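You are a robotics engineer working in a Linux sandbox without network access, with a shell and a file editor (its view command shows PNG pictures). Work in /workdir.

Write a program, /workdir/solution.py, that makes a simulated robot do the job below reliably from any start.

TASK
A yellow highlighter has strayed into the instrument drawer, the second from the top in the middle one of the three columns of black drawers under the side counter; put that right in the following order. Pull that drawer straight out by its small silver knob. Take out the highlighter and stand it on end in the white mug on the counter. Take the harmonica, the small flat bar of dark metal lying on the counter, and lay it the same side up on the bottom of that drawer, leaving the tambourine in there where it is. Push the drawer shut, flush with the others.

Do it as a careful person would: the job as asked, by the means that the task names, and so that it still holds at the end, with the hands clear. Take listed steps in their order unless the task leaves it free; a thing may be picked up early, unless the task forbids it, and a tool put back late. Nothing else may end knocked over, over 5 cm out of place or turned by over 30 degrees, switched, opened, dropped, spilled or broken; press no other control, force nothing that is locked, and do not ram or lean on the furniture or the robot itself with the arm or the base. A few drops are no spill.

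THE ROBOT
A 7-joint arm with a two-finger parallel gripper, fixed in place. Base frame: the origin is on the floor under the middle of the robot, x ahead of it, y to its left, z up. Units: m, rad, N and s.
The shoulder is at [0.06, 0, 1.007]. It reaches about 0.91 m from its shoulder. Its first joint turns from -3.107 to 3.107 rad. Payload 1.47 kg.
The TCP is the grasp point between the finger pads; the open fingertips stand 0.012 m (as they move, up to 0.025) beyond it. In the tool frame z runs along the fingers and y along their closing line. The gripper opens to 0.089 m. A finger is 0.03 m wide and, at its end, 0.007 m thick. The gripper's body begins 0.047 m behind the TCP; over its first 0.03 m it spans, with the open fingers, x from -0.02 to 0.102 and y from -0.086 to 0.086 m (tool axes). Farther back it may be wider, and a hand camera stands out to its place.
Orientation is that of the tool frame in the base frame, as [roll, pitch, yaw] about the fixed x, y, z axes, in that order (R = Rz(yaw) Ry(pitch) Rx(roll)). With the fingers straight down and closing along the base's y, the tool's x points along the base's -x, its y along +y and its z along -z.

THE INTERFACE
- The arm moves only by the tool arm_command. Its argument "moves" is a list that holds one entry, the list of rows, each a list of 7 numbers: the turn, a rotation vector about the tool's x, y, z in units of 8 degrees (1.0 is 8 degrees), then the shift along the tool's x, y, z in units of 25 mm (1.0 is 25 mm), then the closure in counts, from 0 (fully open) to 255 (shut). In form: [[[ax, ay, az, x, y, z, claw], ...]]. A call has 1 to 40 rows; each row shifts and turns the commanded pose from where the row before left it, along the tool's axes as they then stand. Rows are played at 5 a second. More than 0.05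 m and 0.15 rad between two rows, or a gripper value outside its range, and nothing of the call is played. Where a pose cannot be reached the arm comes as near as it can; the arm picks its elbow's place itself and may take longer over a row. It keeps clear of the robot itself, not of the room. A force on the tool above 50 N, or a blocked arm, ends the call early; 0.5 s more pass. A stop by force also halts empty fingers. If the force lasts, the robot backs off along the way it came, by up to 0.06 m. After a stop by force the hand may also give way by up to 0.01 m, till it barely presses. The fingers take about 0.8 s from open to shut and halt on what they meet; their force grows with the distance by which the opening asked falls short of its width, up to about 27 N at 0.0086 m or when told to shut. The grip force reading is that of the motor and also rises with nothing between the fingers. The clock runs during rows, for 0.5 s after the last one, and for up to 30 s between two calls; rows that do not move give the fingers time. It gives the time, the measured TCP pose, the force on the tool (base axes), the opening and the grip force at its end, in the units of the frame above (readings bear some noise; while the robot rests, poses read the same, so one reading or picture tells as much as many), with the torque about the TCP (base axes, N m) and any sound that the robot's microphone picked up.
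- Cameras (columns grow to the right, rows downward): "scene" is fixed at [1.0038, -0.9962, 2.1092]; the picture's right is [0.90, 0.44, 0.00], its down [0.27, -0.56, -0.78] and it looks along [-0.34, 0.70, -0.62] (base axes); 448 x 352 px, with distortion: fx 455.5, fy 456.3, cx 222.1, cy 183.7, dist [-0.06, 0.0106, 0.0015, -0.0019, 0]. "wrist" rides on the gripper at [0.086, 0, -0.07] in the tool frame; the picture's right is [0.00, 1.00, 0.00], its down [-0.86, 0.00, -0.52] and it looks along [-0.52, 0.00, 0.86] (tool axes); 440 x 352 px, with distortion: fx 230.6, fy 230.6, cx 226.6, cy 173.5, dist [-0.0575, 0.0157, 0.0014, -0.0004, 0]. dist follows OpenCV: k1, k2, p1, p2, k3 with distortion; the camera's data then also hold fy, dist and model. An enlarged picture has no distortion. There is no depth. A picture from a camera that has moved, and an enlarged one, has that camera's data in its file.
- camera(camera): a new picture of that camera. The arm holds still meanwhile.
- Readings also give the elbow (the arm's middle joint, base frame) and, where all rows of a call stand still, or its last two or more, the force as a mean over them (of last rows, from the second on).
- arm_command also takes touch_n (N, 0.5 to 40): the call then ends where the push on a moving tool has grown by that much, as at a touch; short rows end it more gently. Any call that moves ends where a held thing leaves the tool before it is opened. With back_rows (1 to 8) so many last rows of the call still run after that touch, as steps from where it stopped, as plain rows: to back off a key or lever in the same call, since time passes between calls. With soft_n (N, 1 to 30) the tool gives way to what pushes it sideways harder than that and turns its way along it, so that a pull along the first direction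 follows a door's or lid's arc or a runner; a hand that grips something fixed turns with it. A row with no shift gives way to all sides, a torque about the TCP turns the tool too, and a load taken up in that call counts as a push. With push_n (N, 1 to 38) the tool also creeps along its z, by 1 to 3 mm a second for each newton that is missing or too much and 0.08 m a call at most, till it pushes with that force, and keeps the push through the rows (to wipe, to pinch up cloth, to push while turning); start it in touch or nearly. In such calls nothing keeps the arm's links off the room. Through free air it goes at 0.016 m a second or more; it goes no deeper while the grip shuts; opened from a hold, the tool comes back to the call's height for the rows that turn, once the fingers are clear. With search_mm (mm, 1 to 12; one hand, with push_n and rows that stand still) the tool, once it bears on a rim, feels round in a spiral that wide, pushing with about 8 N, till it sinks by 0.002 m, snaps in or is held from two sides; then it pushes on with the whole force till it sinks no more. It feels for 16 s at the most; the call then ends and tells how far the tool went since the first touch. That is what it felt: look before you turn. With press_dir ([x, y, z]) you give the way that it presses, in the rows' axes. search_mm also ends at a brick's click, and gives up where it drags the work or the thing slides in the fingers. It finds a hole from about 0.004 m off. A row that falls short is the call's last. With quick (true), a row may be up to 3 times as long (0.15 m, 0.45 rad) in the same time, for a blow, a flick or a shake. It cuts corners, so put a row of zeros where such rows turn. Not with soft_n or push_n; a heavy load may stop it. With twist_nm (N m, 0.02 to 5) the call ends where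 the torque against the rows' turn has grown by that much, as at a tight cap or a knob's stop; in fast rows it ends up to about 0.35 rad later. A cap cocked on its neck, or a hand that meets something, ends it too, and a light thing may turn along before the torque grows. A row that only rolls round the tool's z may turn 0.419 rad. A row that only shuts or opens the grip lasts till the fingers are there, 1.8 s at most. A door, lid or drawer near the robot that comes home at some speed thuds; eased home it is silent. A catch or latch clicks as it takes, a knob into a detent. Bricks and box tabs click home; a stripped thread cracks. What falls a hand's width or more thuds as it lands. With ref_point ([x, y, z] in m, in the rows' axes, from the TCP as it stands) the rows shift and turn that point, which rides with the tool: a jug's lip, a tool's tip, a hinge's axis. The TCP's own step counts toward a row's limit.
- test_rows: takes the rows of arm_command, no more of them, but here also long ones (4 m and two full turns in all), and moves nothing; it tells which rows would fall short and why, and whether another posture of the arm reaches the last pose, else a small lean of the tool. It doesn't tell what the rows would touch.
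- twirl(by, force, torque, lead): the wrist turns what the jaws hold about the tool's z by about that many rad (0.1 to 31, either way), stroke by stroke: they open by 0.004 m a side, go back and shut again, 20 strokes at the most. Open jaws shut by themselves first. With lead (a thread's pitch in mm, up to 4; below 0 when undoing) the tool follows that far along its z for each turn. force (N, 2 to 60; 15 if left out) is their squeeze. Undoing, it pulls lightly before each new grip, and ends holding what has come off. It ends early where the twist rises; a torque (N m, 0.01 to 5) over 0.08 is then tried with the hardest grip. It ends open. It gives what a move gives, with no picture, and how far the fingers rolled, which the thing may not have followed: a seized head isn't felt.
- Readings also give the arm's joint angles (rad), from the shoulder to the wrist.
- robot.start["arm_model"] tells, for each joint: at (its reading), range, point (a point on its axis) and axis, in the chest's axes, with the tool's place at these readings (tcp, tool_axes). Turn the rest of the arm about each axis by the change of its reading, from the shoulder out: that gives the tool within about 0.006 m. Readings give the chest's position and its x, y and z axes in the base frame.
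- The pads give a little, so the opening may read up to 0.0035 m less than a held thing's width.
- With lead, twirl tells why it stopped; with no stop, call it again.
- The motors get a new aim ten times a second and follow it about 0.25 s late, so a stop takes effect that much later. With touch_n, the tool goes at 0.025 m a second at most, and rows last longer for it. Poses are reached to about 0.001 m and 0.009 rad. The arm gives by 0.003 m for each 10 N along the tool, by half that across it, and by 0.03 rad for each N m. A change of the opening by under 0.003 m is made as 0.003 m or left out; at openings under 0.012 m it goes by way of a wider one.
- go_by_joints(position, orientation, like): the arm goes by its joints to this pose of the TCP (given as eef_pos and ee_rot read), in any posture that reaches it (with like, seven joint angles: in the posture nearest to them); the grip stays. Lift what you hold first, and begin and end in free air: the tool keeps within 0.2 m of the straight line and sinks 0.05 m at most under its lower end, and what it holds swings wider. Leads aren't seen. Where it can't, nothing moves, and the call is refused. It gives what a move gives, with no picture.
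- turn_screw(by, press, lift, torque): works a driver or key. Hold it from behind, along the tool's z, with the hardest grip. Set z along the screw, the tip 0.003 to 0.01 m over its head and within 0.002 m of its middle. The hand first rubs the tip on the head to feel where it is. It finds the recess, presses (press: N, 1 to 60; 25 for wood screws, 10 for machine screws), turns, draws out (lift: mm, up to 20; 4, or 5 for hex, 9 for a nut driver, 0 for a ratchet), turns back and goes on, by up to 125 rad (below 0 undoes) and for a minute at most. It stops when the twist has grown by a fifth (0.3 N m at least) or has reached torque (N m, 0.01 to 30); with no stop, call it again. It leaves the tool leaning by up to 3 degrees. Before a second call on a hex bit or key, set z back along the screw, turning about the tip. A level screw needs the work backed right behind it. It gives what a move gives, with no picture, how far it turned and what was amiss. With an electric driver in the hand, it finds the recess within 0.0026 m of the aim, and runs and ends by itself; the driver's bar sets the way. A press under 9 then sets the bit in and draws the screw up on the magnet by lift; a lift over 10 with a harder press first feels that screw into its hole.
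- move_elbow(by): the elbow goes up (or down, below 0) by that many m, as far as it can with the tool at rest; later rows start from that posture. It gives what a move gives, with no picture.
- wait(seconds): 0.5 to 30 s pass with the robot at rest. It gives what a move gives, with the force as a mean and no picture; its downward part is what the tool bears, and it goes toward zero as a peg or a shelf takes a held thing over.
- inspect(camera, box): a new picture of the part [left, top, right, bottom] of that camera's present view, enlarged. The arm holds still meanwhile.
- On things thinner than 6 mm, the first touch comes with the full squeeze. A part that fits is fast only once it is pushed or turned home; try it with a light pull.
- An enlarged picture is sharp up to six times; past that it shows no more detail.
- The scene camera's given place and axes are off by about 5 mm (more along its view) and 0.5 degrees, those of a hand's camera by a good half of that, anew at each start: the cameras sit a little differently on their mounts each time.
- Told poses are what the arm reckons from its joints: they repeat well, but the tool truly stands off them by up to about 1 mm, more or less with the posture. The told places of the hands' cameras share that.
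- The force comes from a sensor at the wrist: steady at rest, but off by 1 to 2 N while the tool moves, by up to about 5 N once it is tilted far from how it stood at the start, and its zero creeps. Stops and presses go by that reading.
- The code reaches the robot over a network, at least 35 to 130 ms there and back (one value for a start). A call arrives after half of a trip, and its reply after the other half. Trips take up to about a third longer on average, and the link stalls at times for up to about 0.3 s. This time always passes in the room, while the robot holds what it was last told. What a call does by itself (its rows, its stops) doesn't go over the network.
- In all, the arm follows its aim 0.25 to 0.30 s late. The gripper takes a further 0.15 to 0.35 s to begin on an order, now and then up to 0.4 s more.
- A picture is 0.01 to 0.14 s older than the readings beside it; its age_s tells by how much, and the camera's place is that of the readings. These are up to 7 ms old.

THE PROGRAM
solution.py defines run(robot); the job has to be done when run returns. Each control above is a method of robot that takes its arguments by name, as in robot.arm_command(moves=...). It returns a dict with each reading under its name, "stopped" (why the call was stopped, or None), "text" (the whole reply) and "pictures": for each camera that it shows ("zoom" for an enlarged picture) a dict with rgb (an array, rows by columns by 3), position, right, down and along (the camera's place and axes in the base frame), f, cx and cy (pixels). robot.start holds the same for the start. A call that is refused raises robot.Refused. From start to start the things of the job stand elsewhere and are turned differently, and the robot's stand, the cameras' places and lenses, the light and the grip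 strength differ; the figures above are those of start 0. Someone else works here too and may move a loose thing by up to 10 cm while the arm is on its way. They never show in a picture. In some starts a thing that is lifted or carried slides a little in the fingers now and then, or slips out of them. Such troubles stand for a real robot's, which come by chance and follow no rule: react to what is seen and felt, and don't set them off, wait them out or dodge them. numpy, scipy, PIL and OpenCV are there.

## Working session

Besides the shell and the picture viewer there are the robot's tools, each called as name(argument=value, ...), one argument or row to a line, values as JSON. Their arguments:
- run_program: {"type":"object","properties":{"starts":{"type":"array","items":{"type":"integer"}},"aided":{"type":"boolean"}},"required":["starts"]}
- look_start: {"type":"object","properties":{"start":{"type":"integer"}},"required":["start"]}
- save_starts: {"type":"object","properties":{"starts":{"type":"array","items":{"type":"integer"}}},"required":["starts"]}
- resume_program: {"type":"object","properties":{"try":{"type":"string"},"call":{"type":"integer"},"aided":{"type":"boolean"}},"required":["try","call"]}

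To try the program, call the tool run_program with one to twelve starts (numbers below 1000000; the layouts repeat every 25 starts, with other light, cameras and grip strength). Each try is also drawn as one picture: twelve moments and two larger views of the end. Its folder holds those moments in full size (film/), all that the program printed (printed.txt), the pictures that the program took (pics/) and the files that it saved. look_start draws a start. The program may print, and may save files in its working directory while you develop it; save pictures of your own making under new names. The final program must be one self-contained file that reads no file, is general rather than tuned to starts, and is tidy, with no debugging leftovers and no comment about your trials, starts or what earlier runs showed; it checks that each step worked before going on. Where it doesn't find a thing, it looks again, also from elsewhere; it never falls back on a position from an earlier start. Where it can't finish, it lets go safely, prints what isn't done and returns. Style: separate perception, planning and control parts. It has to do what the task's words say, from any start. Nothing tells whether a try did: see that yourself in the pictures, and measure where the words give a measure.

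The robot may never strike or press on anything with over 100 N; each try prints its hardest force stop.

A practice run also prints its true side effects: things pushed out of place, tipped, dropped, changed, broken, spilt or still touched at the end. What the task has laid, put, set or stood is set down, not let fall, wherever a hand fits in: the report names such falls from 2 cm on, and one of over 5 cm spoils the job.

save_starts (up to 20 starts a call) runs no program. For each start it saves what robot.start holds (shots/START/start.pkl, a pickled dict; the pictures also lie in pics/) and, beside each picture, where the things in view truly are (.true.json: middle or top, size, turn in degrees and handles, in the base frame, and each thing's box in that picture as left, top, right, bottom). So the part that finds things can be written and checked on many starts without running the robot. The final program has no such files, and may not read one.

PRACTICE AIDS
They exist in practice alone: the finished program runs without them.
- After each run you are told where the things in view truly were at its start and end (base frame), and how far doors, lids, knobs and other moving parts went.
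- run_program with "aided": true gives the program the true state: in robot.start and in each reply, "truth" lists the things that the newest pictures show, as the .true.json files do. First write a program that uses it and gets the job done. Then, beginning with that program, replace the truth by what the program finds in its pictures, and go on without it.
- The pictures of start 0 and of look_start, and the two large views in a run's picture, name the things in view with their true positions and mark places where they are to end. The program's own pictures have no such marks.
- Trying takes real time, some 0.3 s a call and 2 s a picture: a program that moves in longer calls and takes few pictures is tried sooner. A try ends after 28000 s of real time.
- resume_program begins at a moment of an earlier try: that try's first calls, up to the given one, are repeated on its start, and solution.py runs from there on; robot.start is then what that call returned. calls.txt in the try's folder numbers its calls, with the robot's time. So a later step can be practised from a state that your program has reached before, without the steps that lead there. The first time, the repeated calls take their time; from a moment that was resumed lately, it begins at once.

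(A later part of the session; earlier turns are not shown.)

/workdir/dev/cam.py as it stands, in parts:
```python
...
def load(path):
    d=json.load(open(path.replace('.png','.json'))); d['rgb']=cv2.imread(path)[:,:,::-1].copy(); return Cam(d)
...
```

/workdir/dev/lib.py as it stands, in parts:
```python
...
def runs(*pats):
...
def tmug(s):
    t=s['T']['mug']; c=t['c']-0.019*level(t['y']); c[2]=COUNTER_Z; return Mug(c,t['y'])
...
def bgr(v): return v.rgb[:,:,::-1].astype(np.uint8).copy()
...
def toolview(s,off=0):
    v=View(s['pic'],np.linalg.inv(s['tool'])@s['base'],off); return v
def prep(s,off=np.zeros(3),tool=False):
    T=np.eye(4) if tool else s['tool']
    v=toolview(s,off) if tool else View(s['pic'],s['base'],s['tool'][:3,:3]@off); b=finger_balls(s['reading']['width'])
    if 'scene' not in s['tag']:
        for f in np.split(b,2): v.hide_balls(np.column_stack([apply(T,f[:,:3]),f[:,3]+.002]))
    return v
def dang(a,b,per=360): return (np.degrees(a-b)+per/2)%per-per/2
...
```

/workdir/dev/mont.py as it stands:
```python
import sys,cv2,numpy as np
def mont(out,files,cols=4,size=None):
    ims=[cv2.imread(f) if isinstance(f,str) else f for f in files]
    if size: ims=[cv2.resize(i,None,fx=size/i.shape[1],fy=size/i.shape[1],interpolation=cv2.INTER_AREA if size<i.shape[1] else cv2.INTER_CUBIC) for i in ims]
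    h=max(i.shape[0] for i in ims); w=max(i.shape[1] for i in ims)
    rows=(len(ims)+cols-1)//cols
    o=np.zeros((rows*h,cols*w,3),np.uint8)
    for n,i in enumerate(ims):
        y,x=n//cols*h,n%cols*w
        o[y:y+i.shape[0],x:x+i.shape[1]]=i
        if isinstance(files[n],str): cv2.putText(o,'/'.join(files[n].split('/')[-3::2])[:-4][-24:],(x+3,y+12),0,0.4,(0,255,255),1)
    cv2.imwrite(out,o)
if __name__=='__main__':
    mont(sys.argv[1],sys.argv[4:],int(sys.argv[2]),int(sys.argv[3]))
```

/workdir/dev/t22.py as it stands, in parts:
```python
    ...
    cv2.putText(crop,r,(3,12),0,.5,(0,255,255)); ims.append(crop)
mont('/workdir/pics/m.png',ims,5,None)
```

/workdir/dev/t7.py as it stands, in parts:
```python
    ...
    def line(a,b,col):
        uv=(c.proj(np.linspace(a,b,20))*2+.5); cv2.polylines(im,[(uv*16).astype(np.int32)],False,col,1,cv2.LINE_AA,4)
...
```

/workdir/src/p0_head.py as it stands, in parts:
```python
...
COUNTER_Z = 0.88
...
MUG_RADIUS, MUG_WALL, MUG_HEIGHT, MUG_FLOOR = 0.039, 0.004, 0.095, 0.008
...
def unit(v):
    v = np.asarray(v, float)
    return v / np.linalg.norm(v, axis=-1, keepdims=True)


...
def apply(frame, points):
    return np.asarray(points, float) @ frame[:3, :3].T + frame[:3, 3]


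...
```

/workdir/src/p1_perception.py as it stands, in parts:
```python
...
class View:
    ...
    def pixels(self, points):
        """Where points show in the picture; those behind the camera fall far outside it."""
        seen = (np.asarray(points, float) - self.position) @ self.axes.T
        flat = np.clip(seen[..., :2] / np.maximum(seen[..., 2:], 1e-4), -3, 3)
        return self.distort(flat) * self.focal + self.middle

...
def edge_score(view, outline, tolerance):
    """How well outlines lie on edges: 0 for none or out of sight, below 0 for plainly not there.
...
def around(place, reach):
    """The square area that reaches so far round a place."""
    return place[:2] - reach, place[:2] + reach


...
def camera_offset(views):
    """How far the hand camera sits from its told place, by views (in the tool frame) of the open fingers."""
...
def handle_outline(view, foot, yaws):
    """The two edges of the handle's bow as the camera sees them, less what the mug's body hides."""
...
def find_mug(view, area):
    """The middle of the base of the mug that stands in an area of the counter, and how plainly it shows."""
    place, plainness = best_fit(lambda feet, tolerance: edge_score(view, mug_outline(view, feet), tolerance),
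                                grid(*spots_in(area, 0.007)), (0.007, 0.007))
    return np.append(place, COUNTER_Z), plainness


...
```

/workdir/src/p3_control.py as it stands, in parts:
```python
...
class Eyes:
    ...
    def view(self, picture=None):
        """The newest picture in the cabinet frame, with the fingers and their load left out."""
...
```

run_program(
  starts=[4,7,0,8,9,10],
  aided=true,
)

```text
start 4: the program ran to its end; ended at 238 s after 95 calls; force stops 0; side effects: none; picture: runs/015_start4/film.png
truly, at the start (base frame, m): centre second drawer middle [0.675, 0.292, 0.547], slid to 0.0 (shut 0.0, open 0.26); mug middle [0.398, 0.521, 0.927], turned -97.0 degrees; harmonica middle [0.53, 0.395, 0.89], turned -103.0 degrees
truly, at the end (base frame, m): centre second drawer middle [0.675, 0.292, 0.547], slid to -0.0 (shut 0.0, open 0.26); highlighter middle [0.401, 0.543, 0.955], turned 73.0 degrees; mug middle [0.398, 0.521, 0.927], turned -97.0 degrees; harmonica middle [0.581, 0.368, 0.514], turned -45.0 degrees; water jug middle [0.655, 0.211, 1.01], turned -45.0 degrees; microphone channel fader middle [0.738, 0.053, 0.939], slid to -0.0 (shut 0.0, open 0.056); guitar channel fader middle [0.761, 0.032, 0.939], slid to -0.0 (shut 0.0, open 0.056); lid middle [0.656, 0.209, 1.137], turned -45.0 degrees; keys channel fader middle [0.784, 0.012, 0.939], slid to -0.0 (shut 0.0, open 0.056); centre first drawer middle [0.675, 0.292, 0.725], slid to 0.0 (shut 0.0, open 0.26); microphone pan knob middle [0.801, 0.122, 0.951], turned to 135.0 degrees (shut 0.0, open 270.0); computer channel fader middle [0.807, -0.009, 0.939], slid to -0.0 (shut 0.0, open 0.056); microphone cable middle [0.79, 0.161,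 1.023]; guitar pan knob middle [0.824, 0.101, 0.951], turned to 135.0 degrees (shut 0.0, open 270.0); microphone send knob middle [0.822, 0.145, 0.957], turned to 135.0 degrees (shut 0.0, open 270.0); aux channel fader middle [0.83, -0.03, 0.939], slid to -0.0 (shut 0.0, open 0.056)
truly, parts that move: centre second drawer slides from 0 (shut) to 260 (open) mm: 0 at the start, 0 to 260 on the way, -0 at the end; microphone channel fader slides from 0 (shut) to 56 (open) mm: -0 at the start, -0 to -0 on the way, -0 at the end; guitar channel fader slides from 0 (shut) to 56 (open) mm: -0 at the start, -0 to -0 on the way, -0 at the end; keys channel fader slides from 0 (shut) to 56 (open) mm: -0 at the start, -0 to -0 on the way, -0 at the end; centre first drawer slides from 0 (shut) to 260 (open) mm: 0 at the start, 0 to 0 on the way, 0 at the end; computer channel fader slides from 0 (shut) to 56 (open) mm: -0 at the start, -0 to -0 on the way, -0 at the end; microphone pan knob turns from 0 (shut) to 270 (open) degrees: 135 at the start, 135 to 135 on the way, 135 at the end; microphone send knob turns from 0 (shut) to 270 (open) degrees: 135 at the start, 135 to 135 on the way, 135 at the end
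Done: the highlighter stands in the mug, and the harmonica lies in the shut drawer.

start 7: the program ran to its end; ended at 258 s after 100 calls; force stops 0; side effects: none; picture: runs/015_start7/film.png
truly, at the start (base frame, m): centre second drawer middle [0.733, -0.221, 0.547], slid to 0.0 (shut 0.0, open 0.26); mug middle [0.839, 0.049, 0.927], turned -24.0 degrees; harmonica middle [0.835, -0.074, 0.89], turned -170.0 degrees; lid middle [0.662, -0.266, 1.137], turned -90.0 degrees; water jug middle [0.662, -0.264, 1.01], turned -90.0 degrees
truly, at the end (base frame, m): centre second drawer middle [0.473, -0.221, 0.547], slid to 0.26 (shut 0.0, open 0.26); highlighter middle [0.828, 0.056, 0.955], turned 16.0 degrees; mug middle [0.839, 0.049, 0.927], turned -24.0 degrees; harmonica middle [0.704, 0.085, 0.89], turned 135.0 degrees; highlighter cap middle [0.828, 0.055, 0.907], turned 16.0 degrees; corner first drawer middle [0.734, 0.174, 0.725], slid to 0.0 (shut 0.0, open 0.26); water jug middle [0.662, -0.264, 1.01], turned -90.0 degrees; headphones middle [0.74, 0.47, 0.917], turned -70.0 degrees; lid middle [0.662, -0.266, 1.137], turned -90.0 degrees; centre first drawer middle [0.734, -0.221, 0.725], slid to 0.0 (shut 0.0, open 0.26); red desk lamp middle [0.885, -0.313, 1.063], turned -90.0 degrees; corner second drawer middle [0.733, 0.174, 0.547], slid to 0.0 (shut 0.0, open 0.26)
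truly, parts that move: centre second drawer slides from 0 (shut) to 260 (open) mm: 0 at the start, 0 to 260 on the way, 260 at the end; microphone channel fader slides from 0 (shut) to 56 (open) mm: -0 at the start, -0 to -0 on the way, -0 at the end; guitar channel fader slides from 0 (shut) to 56 (open) mm: -0 at the start, -0 to -0 on the way, -0 at the end; keys channel fader slides from 0 (shut) to 56 (open) mm: -0 at the start, -0 to -0 on the way, -0 at the end; computer channel fader slides from 0 (shut) to 56 (open) mm: -0 at the start, -0 to -0 on the way, -0 at the end; aux channel fader slides from 0 (shut) to 56 (open) mm: -0 at the start, -0 to -0 on the way, -0 at the end; microphone pan knob turns from 0 (shut) to 270 (open) degrees: 135 at the start, 135 to 135 on the way, 135 at the end; guitar pan knob turns from 0 (shut) to 270 (open) degrees: 135 at the start, 135 to 135 on the way, 135 at the end
Stopped, as there is no place to lay the harmonica. Not done: lay the harmonica in the drawer; push the drawer shut.

start 0: the program ran to its end; ended at 218 s after 94 calls; force stops 0; side effects: none; picture: runs/015_start0/film.png
truly, at the start (base frame, m): centre second drawer middle [0.745, 0.363, 0.547], slid to 0.0 (shut 0.0, open 0.26); mug middle [0.407, 0.583, 0.927], turned 164.0 degrees; harmonica middle [0.586, 0.458, 0.89], turned 135.0 degrees; lid middle [0.727, 0.28, 1.137], turned -45.0 degrees; water jug middle [0.725, 0.282, 1.01], turned -45.0 degrees
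truly, at the end (base frame, m): centre second drawer middle [0.745, 0.363, 0.547], slid to 0.0 (shut 0.0, open 0.26); highlighter middle [0.427, 0.583, 0.955], turned 69.0 degrees; mug middle [0.407, 0.583, 0.927], turned 164.0 degrees; harmonica middle [0.685, 0.429, 0.514], turned -45.0 degrees; water jug middle [0.725, 0.282, 1.01], turned -45.0 degrees; microphone channel fader middle [0.809, 0.124, 0.939], slid to -0.0 (shut 0.0, open 0.056); guitar channel fader middle [0.832, 0.103, 0.939], slid to -0.0 (shut 0.0, open 0.056); keys channel fader middle [0.855, 0.083, 0.939], slid to -0.0 (shut 0.0, open 0.056); computer channel fader middle [0.878, 0.062, 0.939], slid to -0.0 (shut 0.0, open 0.056); centre first drawer middle [0.746, 0.363, 0.725], slid to 0.0 (shut 0.0, open 0.26); microphone cable middle [0.861, 0.232, 1.023]
truly, parts that move: centre second drawer slides from 0 (shut) to 260 (open) mm: 0 at the start, 0 to 260 on the way, 0 at the end; microphone channel fader slides from 0 (shut) to 56 (open) mm: -0 at the start, -0 to -0 on the way, -0 at the end; guitar channel fader slides from 0 (shut) to 56 (open) mm: -0 at the start, -0 to -0 on the way, -0 at the end; keys channel fader slides from 0 (shut) to 56 (open) mm: -0 at the start, -0 to -0 on the way, -0 at the end; computer channel fader slides from 0 (shut) to 56 (open) mm: -0 at the start, -0 to -0 on the way, -0 at the end; microphone pan knob turns from 0 (shut) to 270 (open) degrees: 135 at the start, 135 to 135 on the way, 135 at the end; centre first drawer slides from 0 (shut) to 260 (open) mm: 0 at the start, 0 to 0 on the way, 0 at the end; desk lamp button slides from 0 (shut) to 2 (open) mm: -0 at the start, -0 to -0 on the way, -0 at the end
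Done: the highlighter stands in the mug, and the harmonica lies in the shut drawer.

start 8: the program ran to its end; ended at 219 s after 94 calls; force stops 0; side effects: none; picture: runs/015_start8/film.png
truly, at the start (base frame, m): centre second drawer middle [0.639, 0.327, 0.547], slid to 0.0 (shut 0.0, open 0.26); mug middle [0.494, 0.389, 0.927], turned -155.0 degrees; harmonica middle [0.488, 0.584, 0.89], turned -12.0 degrees
truly, at the end (base frame, m): centre second drawer middle [0.639, 0.327, 0.547], slid to -0.0 (shut 0.0, open 0.26); highlighter middle [0.514, 0.395, 0.955], turned 35.0 degrees; mug middle [0.494, 0.389, 0.927], turned -155.0 degrees; harmonica middle [0.569, 0.403, 0.514], turned 135.0 degrees; water jug middle [0.619, 0.246, 1.01], turned -45.0 degrees; microphone channel fader middle [0.703, 0.089, 0.939], slid to -0.0 (shut 0.0, open 0.056); guitar channel fader middle [0.726, 0.068, 0.939], slid to -0.0 (shut 0.0, open 0.056); keys channel fader middle [0.749, 0.047, 0.939], slid to -0.0 (shut 0.0, open 0.056); lid middle [0.621, 0.245, 1.137], turned -45.0 degrees; computer channel fader middle [0.772, 0.026, 0.939], slid to -0.0 (shut 0.0, open 0.056); microphone pan knob middle [0.766, 0.158, 0.951], turned to 135.0 degrees (shut 0.0, open 270.0); centre first drawer middle [0.64, 0.328, 0.725], slid to 0.0 (shut 0.0, open 0.26); microphone cable middle [0.755, 0.197, 1.023]
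truly, parts that move: centre second drawer slides from 0 (shut) to 260 (open) mm: 0 at the start, 0 to 260 on the way, -0 at the end; microphone channel fader slides from 0 (shut) to 56 (open) mm: -0 at the start, -0 to -0 on the way, -0 at the end; guitar channel fader slides from 0 (shut) to 56 (open) mm: -0 at the start, -0 to -0 on the way, -0 at the end; keys channel fader slides from 0 (shut) to 56 (open) mm: -0 at the start, -0 to -0 on the way, -0 at the end; computer channel fader slides from 0 (shut) to 56 (open) mm: -0 at the start, -0 to -0 on the way, -0 at the end; aux channel fader slides from 0 (shut) to 56 (open) mm: -0 at the start, -0 to -0 on the way, -0 at the end; effects channel fader slides from 0 (shut) to 56 (open) mm: -0 at the start, -0 to -0 on the way, -0 at the end; microphone pan knob turns from 0 (shut) to 270 (open) degrees: 135 at the start, 135 to 135 on the way, 135 at the end
Done: the highlighter stands in the mug, and the harmonica lies in the shut drawer.

start 9: the program ran to its end; ended at 168 s after 70 calls; force stops 0; side effects: none; picture: runs/015_start9/film.png
truly, at the start (base frame, m): centre second drawer middle [0.71, 0.327, 0.547], slid to 0.0 (shut 0.0, open 0.26); mug middle [0.458, 0.419, 0.927], turned -120.0 degrees; harmonica middle [0.608, 0.474, 0.89], turned 38.0 degrees; lid middle [0.692, 0.245, 1.137], turned -45.0 degrees; water jug middle [0.69, 0.246, 1.01], turned -45.0 degrees
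truly, at the end (base frame, m): centre second drawer middle [0.526, 0.143, 0.547], slid to 0.26 (shut 0.0, open 0.26); highlighter middle [0.47, 0.435, 0.955], turned 61.0 degrees; mug middle [0.458, 0.419, 0.927], turned -120.0 degrees; harmonica middle [0.428, 0.575, 0.89], turned 45.0 degrees; highlighter cap middle [0.471, 0.434, 0.907], turned 61.0 degrees; corner first drawer middle [0.431, 0.607, 0.725], slid to 0.0 (shut 0.0, open 0.26); headphones middle [0.226, 0.82, 0.917], turned -25.0 degrees; water jug middle [0.69, 0.246, 1.01], turned -45.0 degrees; corner second drawer middle [0.431, 0.606, 0.547], slid to 0.0 (shut 0.0, open 0.26); red desk lamp middle [0.882, 0.369, 1.063], turned -45.0 degrees; centre first drawer middle [0.711, 0.328, 0.725], slid to 0.0 (shut 0.0, open 0.26)
truly, parts that move: centre second drawer slides from 0 (shut) to 260 (open) mm: 0 at the start, 0 to 260 on the way, 260 at the end; microphone channel fader slides from 0 (shut) to 56 (open) mm: -0 at the start, -0 to -0 on the way, -0 at the end; guitar channel fader slides from 0 (shut) to 56 (open) mm: -0 at the start, -0 to -0 on the way, -0 at the end; keys channel fader slides from 0 (shut) to 56 (open) mm: -0 at the start, -0 to -0 on the way, -0 at the end; computer channel fader slides from 0 (shut) to 56 (open) mm: -0 at the start, -0 to -0 on the way, -0 at the end; microphone pan knob turns from 0 (shut) to 270 (open) degrees: 135 at the start, 135 to 135 on the way, 135 at the end; centre first drawer slides from 0 (shut) to 260 (open) mm: 0 at the start, 0 to 0 on the way, 0 at the end; guitar pan knob turns from 0 (shut) to 270 (open) degrees: 135 at the start, 135 to 135 on the way, 135 at the end
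Stopped, as there is no place to lay the harmonica. Not done: lay the harmonica in the drawer; push the drawer shut.

start 10: the program ran to its end; ended at 195 s after 88 calls; force stops 0; side effects: none; picture: runs/015_start10/film.png
truly, at the start (base frame, m): centre second drawer middle [0.674, 0.363, 0.547], slid to 0.0 (shut 0.0, open 0.26); mug middle [0.526, 0.538, 0.927], turned -58.0 degrees; harmonica middle [0.374, 0.602, 0.89], turned -45.0 degrees; lid middle [0.656, 0.28, 1.137], turned -45.0 degrees
truly, at the end (base frame, m): centre second drawer middle [0.674, 0.363, 0.547], slid to -0.0 (shut 0.0, open 0.26); highlighter middle [0.519, 0.554, 0.955], turned 60.0 degrees; mug middle [0.526, 0.538, 0.927], turned -58.0 degrees; harmonica middle [0.618, 0.426, 0.514], turned 135.0 degrees; water jug middle [0.655, 0.282, 1.01], turned -45.0 degrees; microphone channel fader middle [0.738, 0.124, 0.939], slid to -0.0 (shut 0.0, open 0.056); guitar channel fader middle [0.761, 0.103, 0.939], slid to -0.0 (shut 0.0, open 0.056); keys channel fader middle [0.784, 0.083, 0.939], slid to -0.0 (shut 0.0, open 0.056); lid middle [0.656, 0.28, 1.137], turned -45.0 degrees; centre first drawer middle [0.675, 0.363, 0.725], slid to 0.0 (shut 0.0, open 0.26); microphone pan knob middle [0.801, 0.193, 0.951], turned to 135.0 degrees (shut 0.0, open 270.0); computer channel fader middle [0.807, 0.062, 0.939], slid to -0.0 (shut 0.0, open 0.056); microphone cable middle [0.79, 0.232, 1.023]; guitar pan knob middle [0.824, 0.172, 0.951], turned to 135.0 degrees (shut 0.0, open 270.0); microphone send knob middle [0.822, 0.216, 0.957], turned to 135.0 degrees (shut 0.0, open 270.0); aux channel fader middle [0.83, 0.041, 0.939], slid to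 -0.0 (shut 0.0, open 0.056)
truly, parts that move: centre second drawer slides from 0 (shut) to 260 (open) mm: 0 at the start, 0 to 260 on the way, -0 at the end; microphone channel fader slides from 0 (shut) to 56 (open) mm: -0 at the start, -0 to -0 on the way, -0 at the end; guitar channel fader slides from 0 (shut) to 56 (open) mm: -0 at the start, -0 to -0 on the way, -0 at the end; keys channel fader slides from 0 (shut) to 56 (open) mm: -0 at the start, -0 to -0 on the way, -0 at the end; centre first drawer slides from 0 (shut) to 260 (open) mm: 0 at the start, 0 to 0 on the way, 0 at the end; microphone pan knob turns from 0 (shut) to 270 (open) degrees: 135 at the start, 135 to 135 on the way, 135 at the end; computer channel fader slides from 0 (shut) to 56 (open) mm: -0 at the start, -0 to -0 on the way, -0 at the end; guitar pan knob turns from 0 (shut) to 270 (open) degrees: 135 at the start, 135 to 135 on the way, 135 at the end
Done: the highlighter stands in the mug, and the harmonica lies in the shut drawer.
```

```bash
cd /workdir && python3 dev/sum.py 015; for n in 7 9; do echo; sed -n '/===== lay/,$p' runs/015_start$n/log.txt | cut -c1-160 | grep -v '^  shot' | head -70; done; grep -h heard runs/01[45]*/log.txt | cut -c1-40,200- | head -20
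```

```text
start0 cab -2,1,.1 mug .23/.26/.30 han .02/.25 Emug 2,1 Ehigh 1,2/1,2 Eheld 1,4 Eharm 1,0/2,1/5,0 H .38/.31 there 1.00/.26/.16/.21 chg 1,3,3 low -1/1 grasp .35,0,-.39 out 259.9/-.4 go 15 rt 15 none 0 cpu 22 ['heard: thud']
start10 cab -2,4,.2 mug .24/.31 han .18 Emug 2,10 Ehigh 1,2/1,2 Eheld 0,2 Eharm 2,0/2,0/2,0 H .39/.39 there 1.02/.33/.19/.23 chg 1,1,2 low 0/0 grasp .0,0,.0 out 259.7/-.2 go 14 rt 14 none 0 cpu 19 ['heard: thud']
start4 cab -0,-1,-.1 mug .22/.26 han .13 Emug 1,1 Ehigh 1,2/1,1 Eheld 2,3 Eharm 3,1/2,0/3,2 H .41/.36 there 1.03/.30/.13/.22 chg 1,1,2 low -2/-0 grasp .0,-10,.72 out 26.1/-.1 go 14 rt 15 none 0 cpu 24 ['heard: thud']
start7 cab -1,-3,.1 mug .27/.28 han .12 Emug 4,3 Ehigh 1,2/2,2 Eheld 1,3 Eharm 1,2/1,0 H .23 there 1.01/.30/.18/.27 chg 1,2,2 low -1/112/112/93/32 grasp .35,-10,.72 out 26.2 go 17 rt 17 none 0 cpu 25
start8 cab -1,2,.0 mug .28/.28 han .07 Emug 1,149 Ehigh 2,2/1,2 Eheld 1,3 Eharm 2,1/1,1/2,3 H .37/.31 there 1.02/.27/.14/.22 chg 1,0,2 low -2/1 grasp .0,-0,-.39 out 26.1/-.0 go 14 rt 16 none 0 cpu 23
start9 cab -3,1,-.2 mug .30/.28 han .12 Emug 2,3 Ehigh 1,1/2,1 Eheld 1,3 Eharm 4,0/1,1 H .26 there 1.01/.22/.20/.22 chg -1,0,1 low -2/-0 grasp .35,-28,-.39 out 26.1 go 12 rt 12 none 1 cpu 19

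===== lay the harmonica in the drawer
   t=131.5 p [0.1749 0.3038 1.1062] z [ 0.65 -0.29 -0.7 ] F [ 0.1 -0.4 -0.8] w 0.0605 0.0 q [ 0.14  0.36  0.1   1.48 -0.74  0.77 -2.09]  
go 18 go_to_bar pick_up
 route (2, np.float64(4.62)) cpu 17.9
   t=136.5 p [0.0809 0.2573 1.0433] z [ 0.58  0.01 -0.82] F [ 0.  -0.2 -0.4] w 0.0605 0.1 q [ 0.02  0.05  0.05  2.02 -0.08  0.46 -1.08]  
   t=140.0 p [0.193  0.1573 0.9679] z [ 0.71 -0.1  -0.7 ] F [ 0.1 -0.1 -0.6] w 0.0605 0.0 q [ 0.11  0.48 -0.2   1.78  0.18  0.09 -0.06]  
grasp 0.35 0.032 [-0.0105 -0.      0.0172] 0.72
bar there (array([-1.04, -1.04,  0.  ]), 177) 0.3
ERR harmonica [ 0.1 -1.2  0.5] -0.2
   t=141.4 p [0.194  0.1584 0.9691] z [ 0.7  -0.12 -0.7 ] F [ 0.1 -0.1 -0.4] w 0.0605 0.1 q [ 0.18  0.49 -0.28  1.78  0.16  0.1   0.01]  
   t=145.2 p [0.2426 0.1497 0.9099] z [ 0.71 -0.12 -0.7 ] F [ 0.1 -0.2 -0.4] w 0.0605 0.2 q [ 0.1   0.74 -0.2   1.56  0.19  0.07 -0.  ]  
   t=146.8 p [0.2425 0.1497 0.9102] z [ 0.71 -0.12 -0.69] F [-0.3 -0.  -0.3] w 0.028 27.5 q [ 0.1   0.73 -0.2   1.56  0.19  0.07 -0.  ]  
   t=148.9 p [0.1936 0.159  0.968 ] z [ 0.7  -0.13 -0.7 ] F [ 0.1 -0.4 -1.4] w 0.028 27.5 q [ 0.22  0.49 -0.32  1.78  0.15  0.09  0.04]  
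go 6 reach lay_down
 route (4, np.float64(2.2)) cpu 19.5
   t=152.8 p [-0.0581  0.1605  0.9854] z [ 0.68  0.06 -0.73] F [ 0.   0.  -1.5] w 0.028 27.8 q [-0.24 -0.34  0.18  2.61  0.9   0.19 -1.36]  
   t=154.6 p [-0.1253  0.1518  0.963 ] z [ 0.55  0.11 -0.83] F [ 0.1 -0.2 -1.4] w 0.028 27.6 q [-0.26 -0.52  0.07  2.74  0.63  0.43 -1.72]  
   t=157.0 p [-0.1348  0.0837  0.7897] z [ 0.03  0.43 -0.9 ] F [ 0.  -0.2 -0.6] w 0.028 27.8 q [-0.27  0.28 -0.24  2.27  0.62  0.91 -2.37]  
   t=158.6 p [-0.1239  0.1149  0.6836] z [-0.    0.72 -0.7 ] F [ 0.5 -0.2 -0.4] w 0.028 28.2 q [-0.47  0.73 -0.09  2.    0.83  1.09 -2.78]  
   t=161.1 p [-0.1242  0.1154  0.6482] z [-0.    0.72 -0.7 ] F [ 0.  -0.3 -1.2] w 0.028 27.6 q [-0.48  0.83 -0.07  1.96  0.85  1.05 -2.82] stopped in row 9: the
   t=162.5 p [-0.1242  0.1151  0.6464] z [ 0.    0.72 -0.7 ] F [ 0.3 -0.2  0.2] w 0.028 27.9 q [-0.48  0.84 -0.07  1.95  0.86  1.05 -2.82] stopped in row 4: the
lowered [  0.8452   0.1759 112.3878]
   t=163.5 p [-0.1262  0.1151  0.6832] z [-0.    0.72 -0.7 ] F [ 0.1 -0.1 -1. ] w 0.028 27.5 q [-0.48  0.73 -0.08  2.01  0.83  1.09 -2.78]  
go 24 reach views_of
 route (2, 0) cpu 20.1
   t=168.7 p [-0.1878  0.1829  0.7198] z [-0.3   0.67 -0.68] F [ 0.2 -0.4 -0.5] w 0.028 27.8 q [-0.04  0.62 -0.39  2.14  0.75  1.27 -0.63]  
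   t=175.2 p [-0.1257  0.0507  0.7407] z [ 0.02 -0.01 -1.  ] F [ 0.3 -0.1 -1. ] w 0.028 27.9 q [ 0.59  0.58 -0.93  2.33  0.87  0.6   2.12]  
TRUTH harmonica [-0.116  0.053  0.715] 42
tambourine [-0.0295 -0.062 ] 0.38
go 6 reach lay_down
 route (2, np.float64(2.2)) cpu 20.8
   t=180.0 p [-0.1637 -0.0325  0.7089] z [-0.05  0.33 -0.94] F [ 0.  -0.3 -1. ] w 0.028 28.2 q [-0.15  0.65 -0.56  2.06  0.73  0.93  0.19]  
   t=186.9 p [-0.1245  0.114   0.6837] z [ 0.    0.71 -0.7 ] F [ 0.1 -0.5 -0.5] w 0.028 27.8 q [-0.62  0.73  0.08  2.02  0.73  1.02 -2.71]  
   t=189.3 p [-0.124   0.1146  0.6474] z [-0.    0.71 -0.7 ] F [ 0.1 -0.4 -0.8] w 0.028 28.2 q [-0.63  0.83  0.09  1.97  0.74  0.97 -2.74] stopped in row 9: the
   t=190.8 p [-0.1245  0.1136  0.6456] z [-0.    0.71 -0.7 ] F [ 0.1 -0.5 -0.2] w 0.028 28.0 q [-0.63  0.83  0.09  1.97  0.74  0.97 -2.75] stopped in row 4: the
   t=191.8 p [-0.1238  0.1139  0.6457] z [-0.    0.71 -0.7 ] F [ 0.2 -0.6  0.6] w 0.028 28.0 q [-0.63  0.84  0.09  1.97  0.74  0.97 -2.74] stopped in row 3: the
lowered [  1.2468  -1.0236 111.6878]
   t=192.8 p [-0.1264  0.1161  0.6835] z [-0.    0.72 -0.7 ] F [ 0.1 -0.3 -0.8] w 0.028 27.5 q [-0.64  0.72  0.09  2.03  0.72  1.02 -2.72]  
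go 24 reach views_of
 route (2, 0) cpu 21.4
   t=199.1 p [-0.2106  0.0735  0.7781] z [-0.07  0.29 -0.95] F [ 0.1 -0.3 -0.8] w 0.028 27.7 q [-0.22  0.13 -0.31  2.5   0.37  0.77  0.07]  
   t=204.3 p [-0.1265  0.0489  0.7404] z [ 0.02 -0.   -1.  ] F [ 0.  -0.2 -1.2] w 0.028 28.2 q [ 0.23  0.4  -0.58  2.37  0.52  0.46  2.37]  
TRUTH harmonica [-0.116  0.052  0.703] 40
tambourine [-0.0294 -0.062 ] 0.38
go 3 reach lay_down
 route (2, np.float64(2.2)) cpu 22.1
   t=210.4 p [-0.2005  0.069   0.769 ] z [-0.15  0.25 -0.96] F [ 0.1 -0.1 -0.9] w 0.028 27.9 q [-0.22  0.21 -0.27  2.41  0.28  0.81  0.11]  
   t=216.1 p [-0.1246  0.1148  0.6832] z [-0.    0.71 -0.7 ] F [ 0.1 -0.4 -0.6] w 0.028 28.2 q [-0.76  0.74  0.22  2.03  0.62  0.96 -2.66]  
   t=218.8 p [-0.1256  0.1147  0.6416] z [-0.    0.71 -0.7 ] F [ 0.  -0.2 -0.6] w 0.028 27.9 q [-0.74  0.85  0.2   1.98  0.64  0.92 -2.7 ] stopped in row 11: th
   t=221.7 p [-0.1253  0.1141  0.6283] z [-0.    0.72 -0.7 ] F [ 0.2 -0.5 -0.7] w 0.028 28.7 q [-0.74  0.9   0.2   1.95  0.64  0.9  -2.71] stopped in row 12: th
   t=222.9 p [-0.1253  0.1137  0.627 ] z [-0.    0.72 -0.7 ] F [ 0.1 -0.8 -0.1] w 0.028 28.0 q [-0.74  0.9   0.2   1.95  0.64  0.9  -2.71] stopped in row 3: the
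lowered [-0.2529 -1.2256 92.9878]
   t=224.1 p [-0.1254  0.1156  0.6841] z [-0.    0.71 -0.7 ] F [ 0.1 -0.4 -0.8] w 0.028 27.5 q [-0.76  0.74  0.21  2.03  0.63  0.97 -2.66]  
go 12 reach views_of
 route (2, 0) cpu 22.8
   t=229.8 p [-0.1453  0.1099  0.7356] z [-0.03  0.39 -0.92] F [ 0.  -0.3 -1. ] w 0.028 28.0 q [-0.25  0.38 -0.17  2.31  0.62  0.76 -0.24]  
   t=235.6 p [-0.1266  0.0491  0.7408] z [ 0.03 -0.   -1.  ] F [-0.1 -0.2 -0.8] w 0.028 28.1 q [ 0.34  0.44 -0.68  2.37  0.62  0.48  2.28]  
TRUTH harmonica [-0.124  0.052  0.705] 12
tambourine [-0.0295 -0.0615] 0.37
go 55 reach lay_down
 route (4, np.float64(0.02)) cpu 24.7
   t=238.6 p [-0.133   0.0993  0.7867] z [-0.04  0.05 -1.  ] F [ 0.2 -0.1 -1.3] w 0.028 28.1 q [ 0.5   0.25 -0.79  2.4   0.35  0.65  2.34]  
   t=241.7 p [-0.1365  0.1363  0.9539] z [ 0.11 -0.28 -0.95] F [-0.2 -0.1 -1.3] w 0.028 28.1 q [ 0.68 -0.41 -0.69  2.43 -0.65  1.03  2.21]  
   t=243.8 p [-0.0695  0.1759  1.1011] z [ 0.33 -0.4  -0.86] F [-0.5 -0.  -1.6] w 0.028 28.3 q [ 0.74 -0.38 -0.53  2.1  -0.73  1.19  1.98]  
   t=246.7 p [0.1025 0.318  0.9696] z [ 0.51 -0.51 -0.7 ] F [-0.2 -0.4 -1.4] w 0.028 28.0 q [ 0.81  0.41 -0.55  1.78 -0.76  0.77  1.62]  
   t=248.9 p [0.1017 0.3181 0.9427] z [ 0.51 -0.51 -0.7 ] F [-0.1  0.1 -1.4] w 0.028 27.3 q [ 0.8   0.45 -0.55  1.8  -0.77  0.73  1.67] stopped in row 8: the fo
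   t=250.2 p [0.1021 0.3181 0.9423] z [ 0.51 -0.51 -0.7 ] F [-0.   0.1 -0.6] w 0.028 28.0 q [ 0.8   0.45 -0.55  1.8  -0.77  0.72  1.67] stopped in row 4: the fo
lowered [ 0.6711 -0.5088 32.2878]
   t=253.9 p [0.1014 0.3183 0.9263] z [ 0.51 -0.51 -0.69] F [-0.2  0.2  0.6] w 0.028 27.9 q [ 0.8   0.47 -0.55  1.82 -0.79  0.7   1.7 ] stopped in row 16: the f
   t=255.6 p [0.1014 0.3184 0.9263] z [ 0.51 -0.51 -0.69] F [-0.5  0.1  0.4] w 0.028 27.8 q [ 0.8   0.47 -0.55  1.82 -0.79  0.7   1.7 ] stopped in row 6: the fo

===== lay the harmonica in the drawer
   t=134.7 p [0.0131 0.264  1.1039] z [ 0.55 -0.25 -0.8 ] F [-0.9  1.9  0.4] w 0.0605 0.0 q [ 0.37 -0.14  0.54  2.01 -0.39  0.72 -2.35]  
go 6 go_to_bar pick_up
 route (2, np.float64(3.16)) cpu 16.4
   t=139.5 p [-0.0144  0.418   1.2402] z [ 0.79 -0.05 -0.61] F [-1.1  3.3  0.6] w 0.0605 0.0 q [ 0.16 -0.41  0.88  1.92 -0.03  0.62 -0.68]  
   t=144.1 p [0.1791 0.1886 0.9855] z [ 0.35 -0.18 -0.92] F [-0.6  1.1  0.1] w 0.0605 0.1 q [-1.83 -0.83  2.23  1.2   0.56  1.    0.2 ]  
grasp 0.35 0.032 [-0.0276 -0.      0.0098] -0.39
bar there (array([-3.04,  2.  ,  0.  ]), -1) 0.22
ERR harmonica [ 0.2 -0.   0.5] -1.2
   t=146.4 p [0.1755 0.188  0.9833] z [ 0.34 -0.18 -0.92] F [-0.6  1.3  0.1] w 0.0605 0.0 q [-1.81 -0.82  2.22  1.22  0.55  0.99  0.21]  
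   t=150.3 p [0.1998 0.1766 0.91  ] z [ 0.34 -0.19 -0.92] F [-0.6  0.8  0.2] w 0.0605 0.0 q [-1.9  -0.96  2.31  1.16  0.6   0.9   0.21]  
   t=151.7 p [0.1996 0.176  0.91  ] z [ 0.34 -0.19 -0.92] F [-0.4  1.3  0.6] w 0.0281 27.4 q [-1.9  -0.96  2.31  1.16  0.6   0.9   0.21]  
   t=153.8 p [0.1743 0.1896 0.9847] z [ 0.34 -0.19 -0.92] F [-0.6  1.  -0.2] w 0.0281 27.9 q [-1.8  -0.82  2.22  1.23  0.55  0.99  0.21]  
go 24 reach lay_down
 route None cpu 17.8
go 60 reach lay_down
 route (2, np.float64(0.05)) cpu 18.6
   t=157.1 p [0.1963 0.3182 0.9907] z [ 0.5  -0.08 -0.86] F [-0.6  1.4 -0.7] w 0.0281 27.7 q [-1.67 -0.77  2.33  1.29  0.53  0.77 -0.06]  
   t=158.5 p [0.142  0.3759 0.9706] z [ 0.4  -0.   -0.92] F [-0.3  2.  -0.7] w 0.0281 27.6 q [-1.55 -0.67  2.35  1.44  0.5   0.83 -0.05]  
   t=161.4 p [0.1412 0.375  0.9175] z [ 0.39  0.01 -0.92] F [-0.5  1.5 -0.7] w 0.0281 27.8 q [-1.56 -0.72  2.39  1.5   0.57  0.73 -0.1 ]  
   t=163.9 p [0.1416 0.3747 0.9102] z [ 0.39  0.01 -0.92] F [0.  1.3 0.6] w 0.0281 27.6 q [-1.57 -0.72  2.41  1.51  0.56  0.71 -0.09] stopped in row 9: the forc
   t=165.1 p [0.1419 0.3749 0.9102] z [ 0.38 -0.   -0.92] F [-0.6  1.3  1.2] w 0.0281 28.5 q [-1.57 -0.73  2.4   1.5   0.56  0.72 -0.08] stopped in row 3: the f
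lowered [ 0.2963 -0.1343 -0.0506]
   t=166.3 p [0.1419 0.3749 0.9101] z [ 0.38 -0.   -0.92] F [-0.4  1.3  0.2] w 0.0441 0.1 q [-1.57 -0.73  2.4   1.5   0.56  0.72 -0.08]  
   t=167.7 p [0.1412 0.3747 0.9698] z [ 0.39 -0.   -0.92] F [-0.5  1.3  0.3] w 0.0441 0.3 q [-1.54 -0.67  2.34  1.44  0.52  0.84 -0.06]  
cpu 18.650661388
   t=210.5 p [-0.0115 -0.0024  0.5822] zs was asked; the commanded pose now lies on the row's line, as far along as the tool got ['heard: thud']
   t=210.4 p [-0.0103  0.0015  0.584 ] zas was asked; the commanded pose now lies on the row's line, as far along as the tool got ['heard: thud']
   t=187.0 p [-0.0101  0.0044  0.5849] zas was asked; the commanded pose now lies on the row's line, as far along as the tool got ['heard: thud']
   t=230.2 p [-0.0105 -0.0007  0.5847] z as was asked; the commanded pose now lies on the row's line, as far along as the tool got ['heard: thud']
```

```bash
cd /workdir && cat > dev/lib2.py <<'EOF'
from lib import *
def log(*a): pass
def shots(*pats):
    for p in pats:
        for f in sorted(glob.glob(f'/workdir/runs/{p}*/shots.pkl')):
            S=pickle.load(open(f,'rb')); T={}
            for s in S:
                B=s['base']; dy=np.arctan2(B[1,0],B[0,0])
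                for t in s['truth'] or []:
                    t=dict(t)
                    if 'centre' in t: t['c']=apply(B,t['centre'])
                    if 'yaw' in t: t['y']=np.radians(t['yaw'])+dy
                    T[t['name']]=t
                s['T']=dict(T)
            if S: yield f.split('/')[-2],S
def view_of(s): return prep(s,s['offset'])
EOF
cat > dev/t24.py <<'EOF'
from lib2 import *
ims=[]
for r,S in shots('015_start8','015_start0','015_start10'):
    for s in [s for s in S if s['tag']=='find_the_mug_z'][:2]:
        v=view_of(s); m=tmug(s); foot,p=find_mug(v,around(m.foot,.012))
        yaws=np.radians(np.arange(0,360,3)); o=handle_outline(v,foot,yaws); sc=edge_score(v,o,.001)*o[2].mean(1)
        im=bgr(v)
        for y,col in ((m.handle_yaw,(0,255,0)),(yaws[sc.argmax()],(0,0,255))):
            o=handle_outline(v,foot,np.array([y]))
            for p,w in zip(v.pixels(o[0][0]),o[2][0]):
                if w>.1: cv2.circle(im,(int(p[0]),int(p[1])),1,col,-1)
        for i,x in enumerate(sc): cv2.circle(im,(i*3+10,int(320-x*200)),1,(255,0,0),-1)
        cv2.line(im,(10,320),(370,320),(0,0,0)); x=int(np.degrees(m.handle_yaw)%360)+10; cv2.line(im,(x,300),(x,340),(0,255,0)); ims.append(im)
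mont('/workdir/pics/m.png',ims,4,None)
EOF
python3 dev/t24.py
```

```text
(no output)
```

View /workdir/pics/m.png

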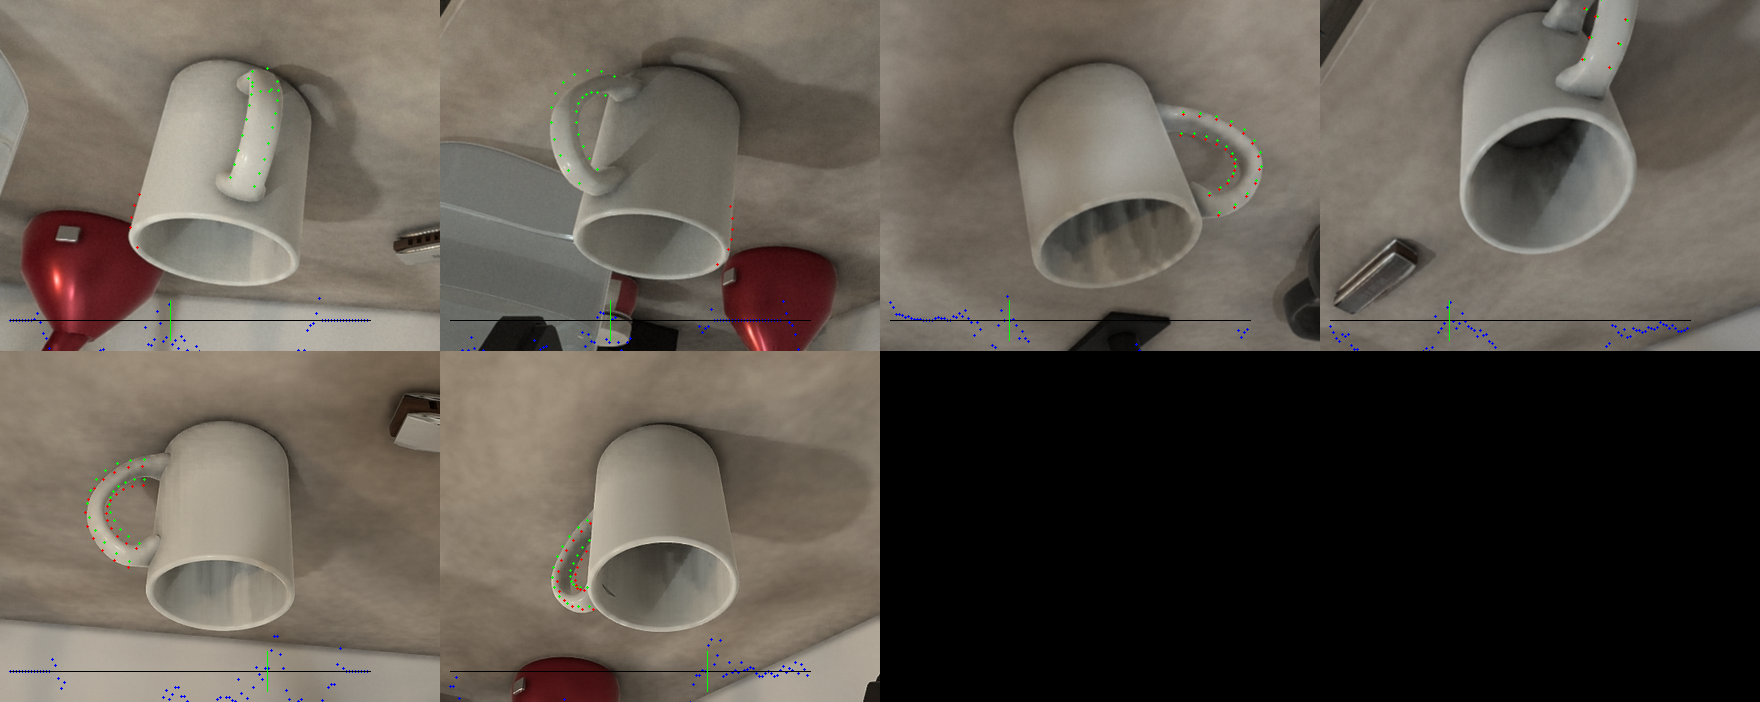

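```bash
cd /workdir && cat > dev/t25.py <<'EOF'
from lib2 import *
D=[]
for r,S in shots('014','015'):
    Zs=[s for s in S if s['tag']=='find_the_mug_z'][:2]; D.append((r,[view_of(s) for s in Zs],tmug(Zs[0])))
for r,S in runs('009','011','012'):
    if 's2mug' in S:
        off=camera_offset([toolview(S['front'])]); D.append((r,[prep(S[t],off) for t in ('s1mug','s2mug')],tmug(S['s1mug'])))
D=[(r,V,m,[find_mug(v,around(m.foot,.012))[0] for v in V]) for r,V,m in D]
def outline(view, foot, yaws,P,rim=0.004):
    r0,rh,zc,rv,th=P
    bow = np.linspace(-1.25, 1.25, 12)[:, None]
    outward = np.column_stack([np.cos(yaws), np.sin(yaws), 0 * yaws])[:, None]
    middle = foot + outward * (r0 + rh * np.cos(bow)) + Z * (zc + rv * np.sin(bow))
    tangents = unit(-outward * rh * np.sin(bow) + Z * rv * np.cos(bow))
    across = th * unit(np.cross(tangents, middle - view.position))
    points = np.concatenate([middle + across, middle - across], 1)
    sight = points[..., None, :] + unit(view.position - points)[..., None, :] * np.arange(0.01, 0.15, 0.005)[:, None]
    inside = ((np.linalg.norm((sight - foot)[..., :2], axis=-1) < MUG_RADIUS+rim) & (sight[..., 2] < COUNTER_Z + MUG_HEIGHT+rim))
    return points, np.concatenate([tangents, tangents], 1), np.where(inside.any(-1), 1e-6, 1.0)
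def sc(v,f,yaws,P,tol=.001,b=0):
    o=outline(v,f,yaws,P); return (edge_score(v,o,tol)+b)*o[2].mean(1)
def tot(P): return np.mean([sc(v,f,m.handle_yaw+np.radians([-2,0,2]),np.array(P)/1000,0).max() for r,V,m,F in D for v,f in zip(V,F)])
P=np.array([39,33,50,30,5.5]); print(tot(P))
res=optimize.minimize(lambda p:-tot(p),P,method='Nelder-Mead',options=dict(initial_simplex=np.vstack([P,P+np.diag([2,-2,2,-2,.7])]),maxfev=250)); print(res.x,res.fun); P=res.x/1000
yaws=np.radians(np.arange(0,360,3))
for b in (0,.1):
  out=[]
  for r,V,m,F in D:
    s=ndimage.gaussian_filter1d(sum(sc(v,f,yaws,P,.001,b) for v,f in zip(V,F)),1,mode='wrap'); y=yaws[s.argmax()]
    out.append(f"{dang(y,m.handle_yaw):.0f}:{s.max()-s[np.cos(yaws-y)<.8].max():.2f}")
  print(b,*out)
EOF
time python3 dev/t25.py
```

```text
0.02707050571014062
[39.8 30.9 51.6 32.2  6.3] -0.11421012027004014
0 -1:0.26 1:0.12 1:0.22 1:0.14 -0:0.09 -1:0.02 0:0.15 -1:0.29 1:0.17 0:0.18 -2:0.07 0:0.15 1:0.24 -1:0.10 -2:0.31 -1:0.18 167:0.04 0:0.10 -2:0.15 -1:0.10 -1:0.14
0.1 -1:0.46 1:0.30 1:0.39 1:0.33 -0:0.01 -1:0.22 0:0.31 -1:0.49 1:0.32 0:0.36 -2:0.04 0:0.31 1:0.42 -1:0.26 -2:0.51 -1:0.38 -1:0.15 0:0.27 -2:0.35 -1:0.08 -1:0.33
real	0m18.355s
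user	0m16.510s
sys	0m1.938s
```

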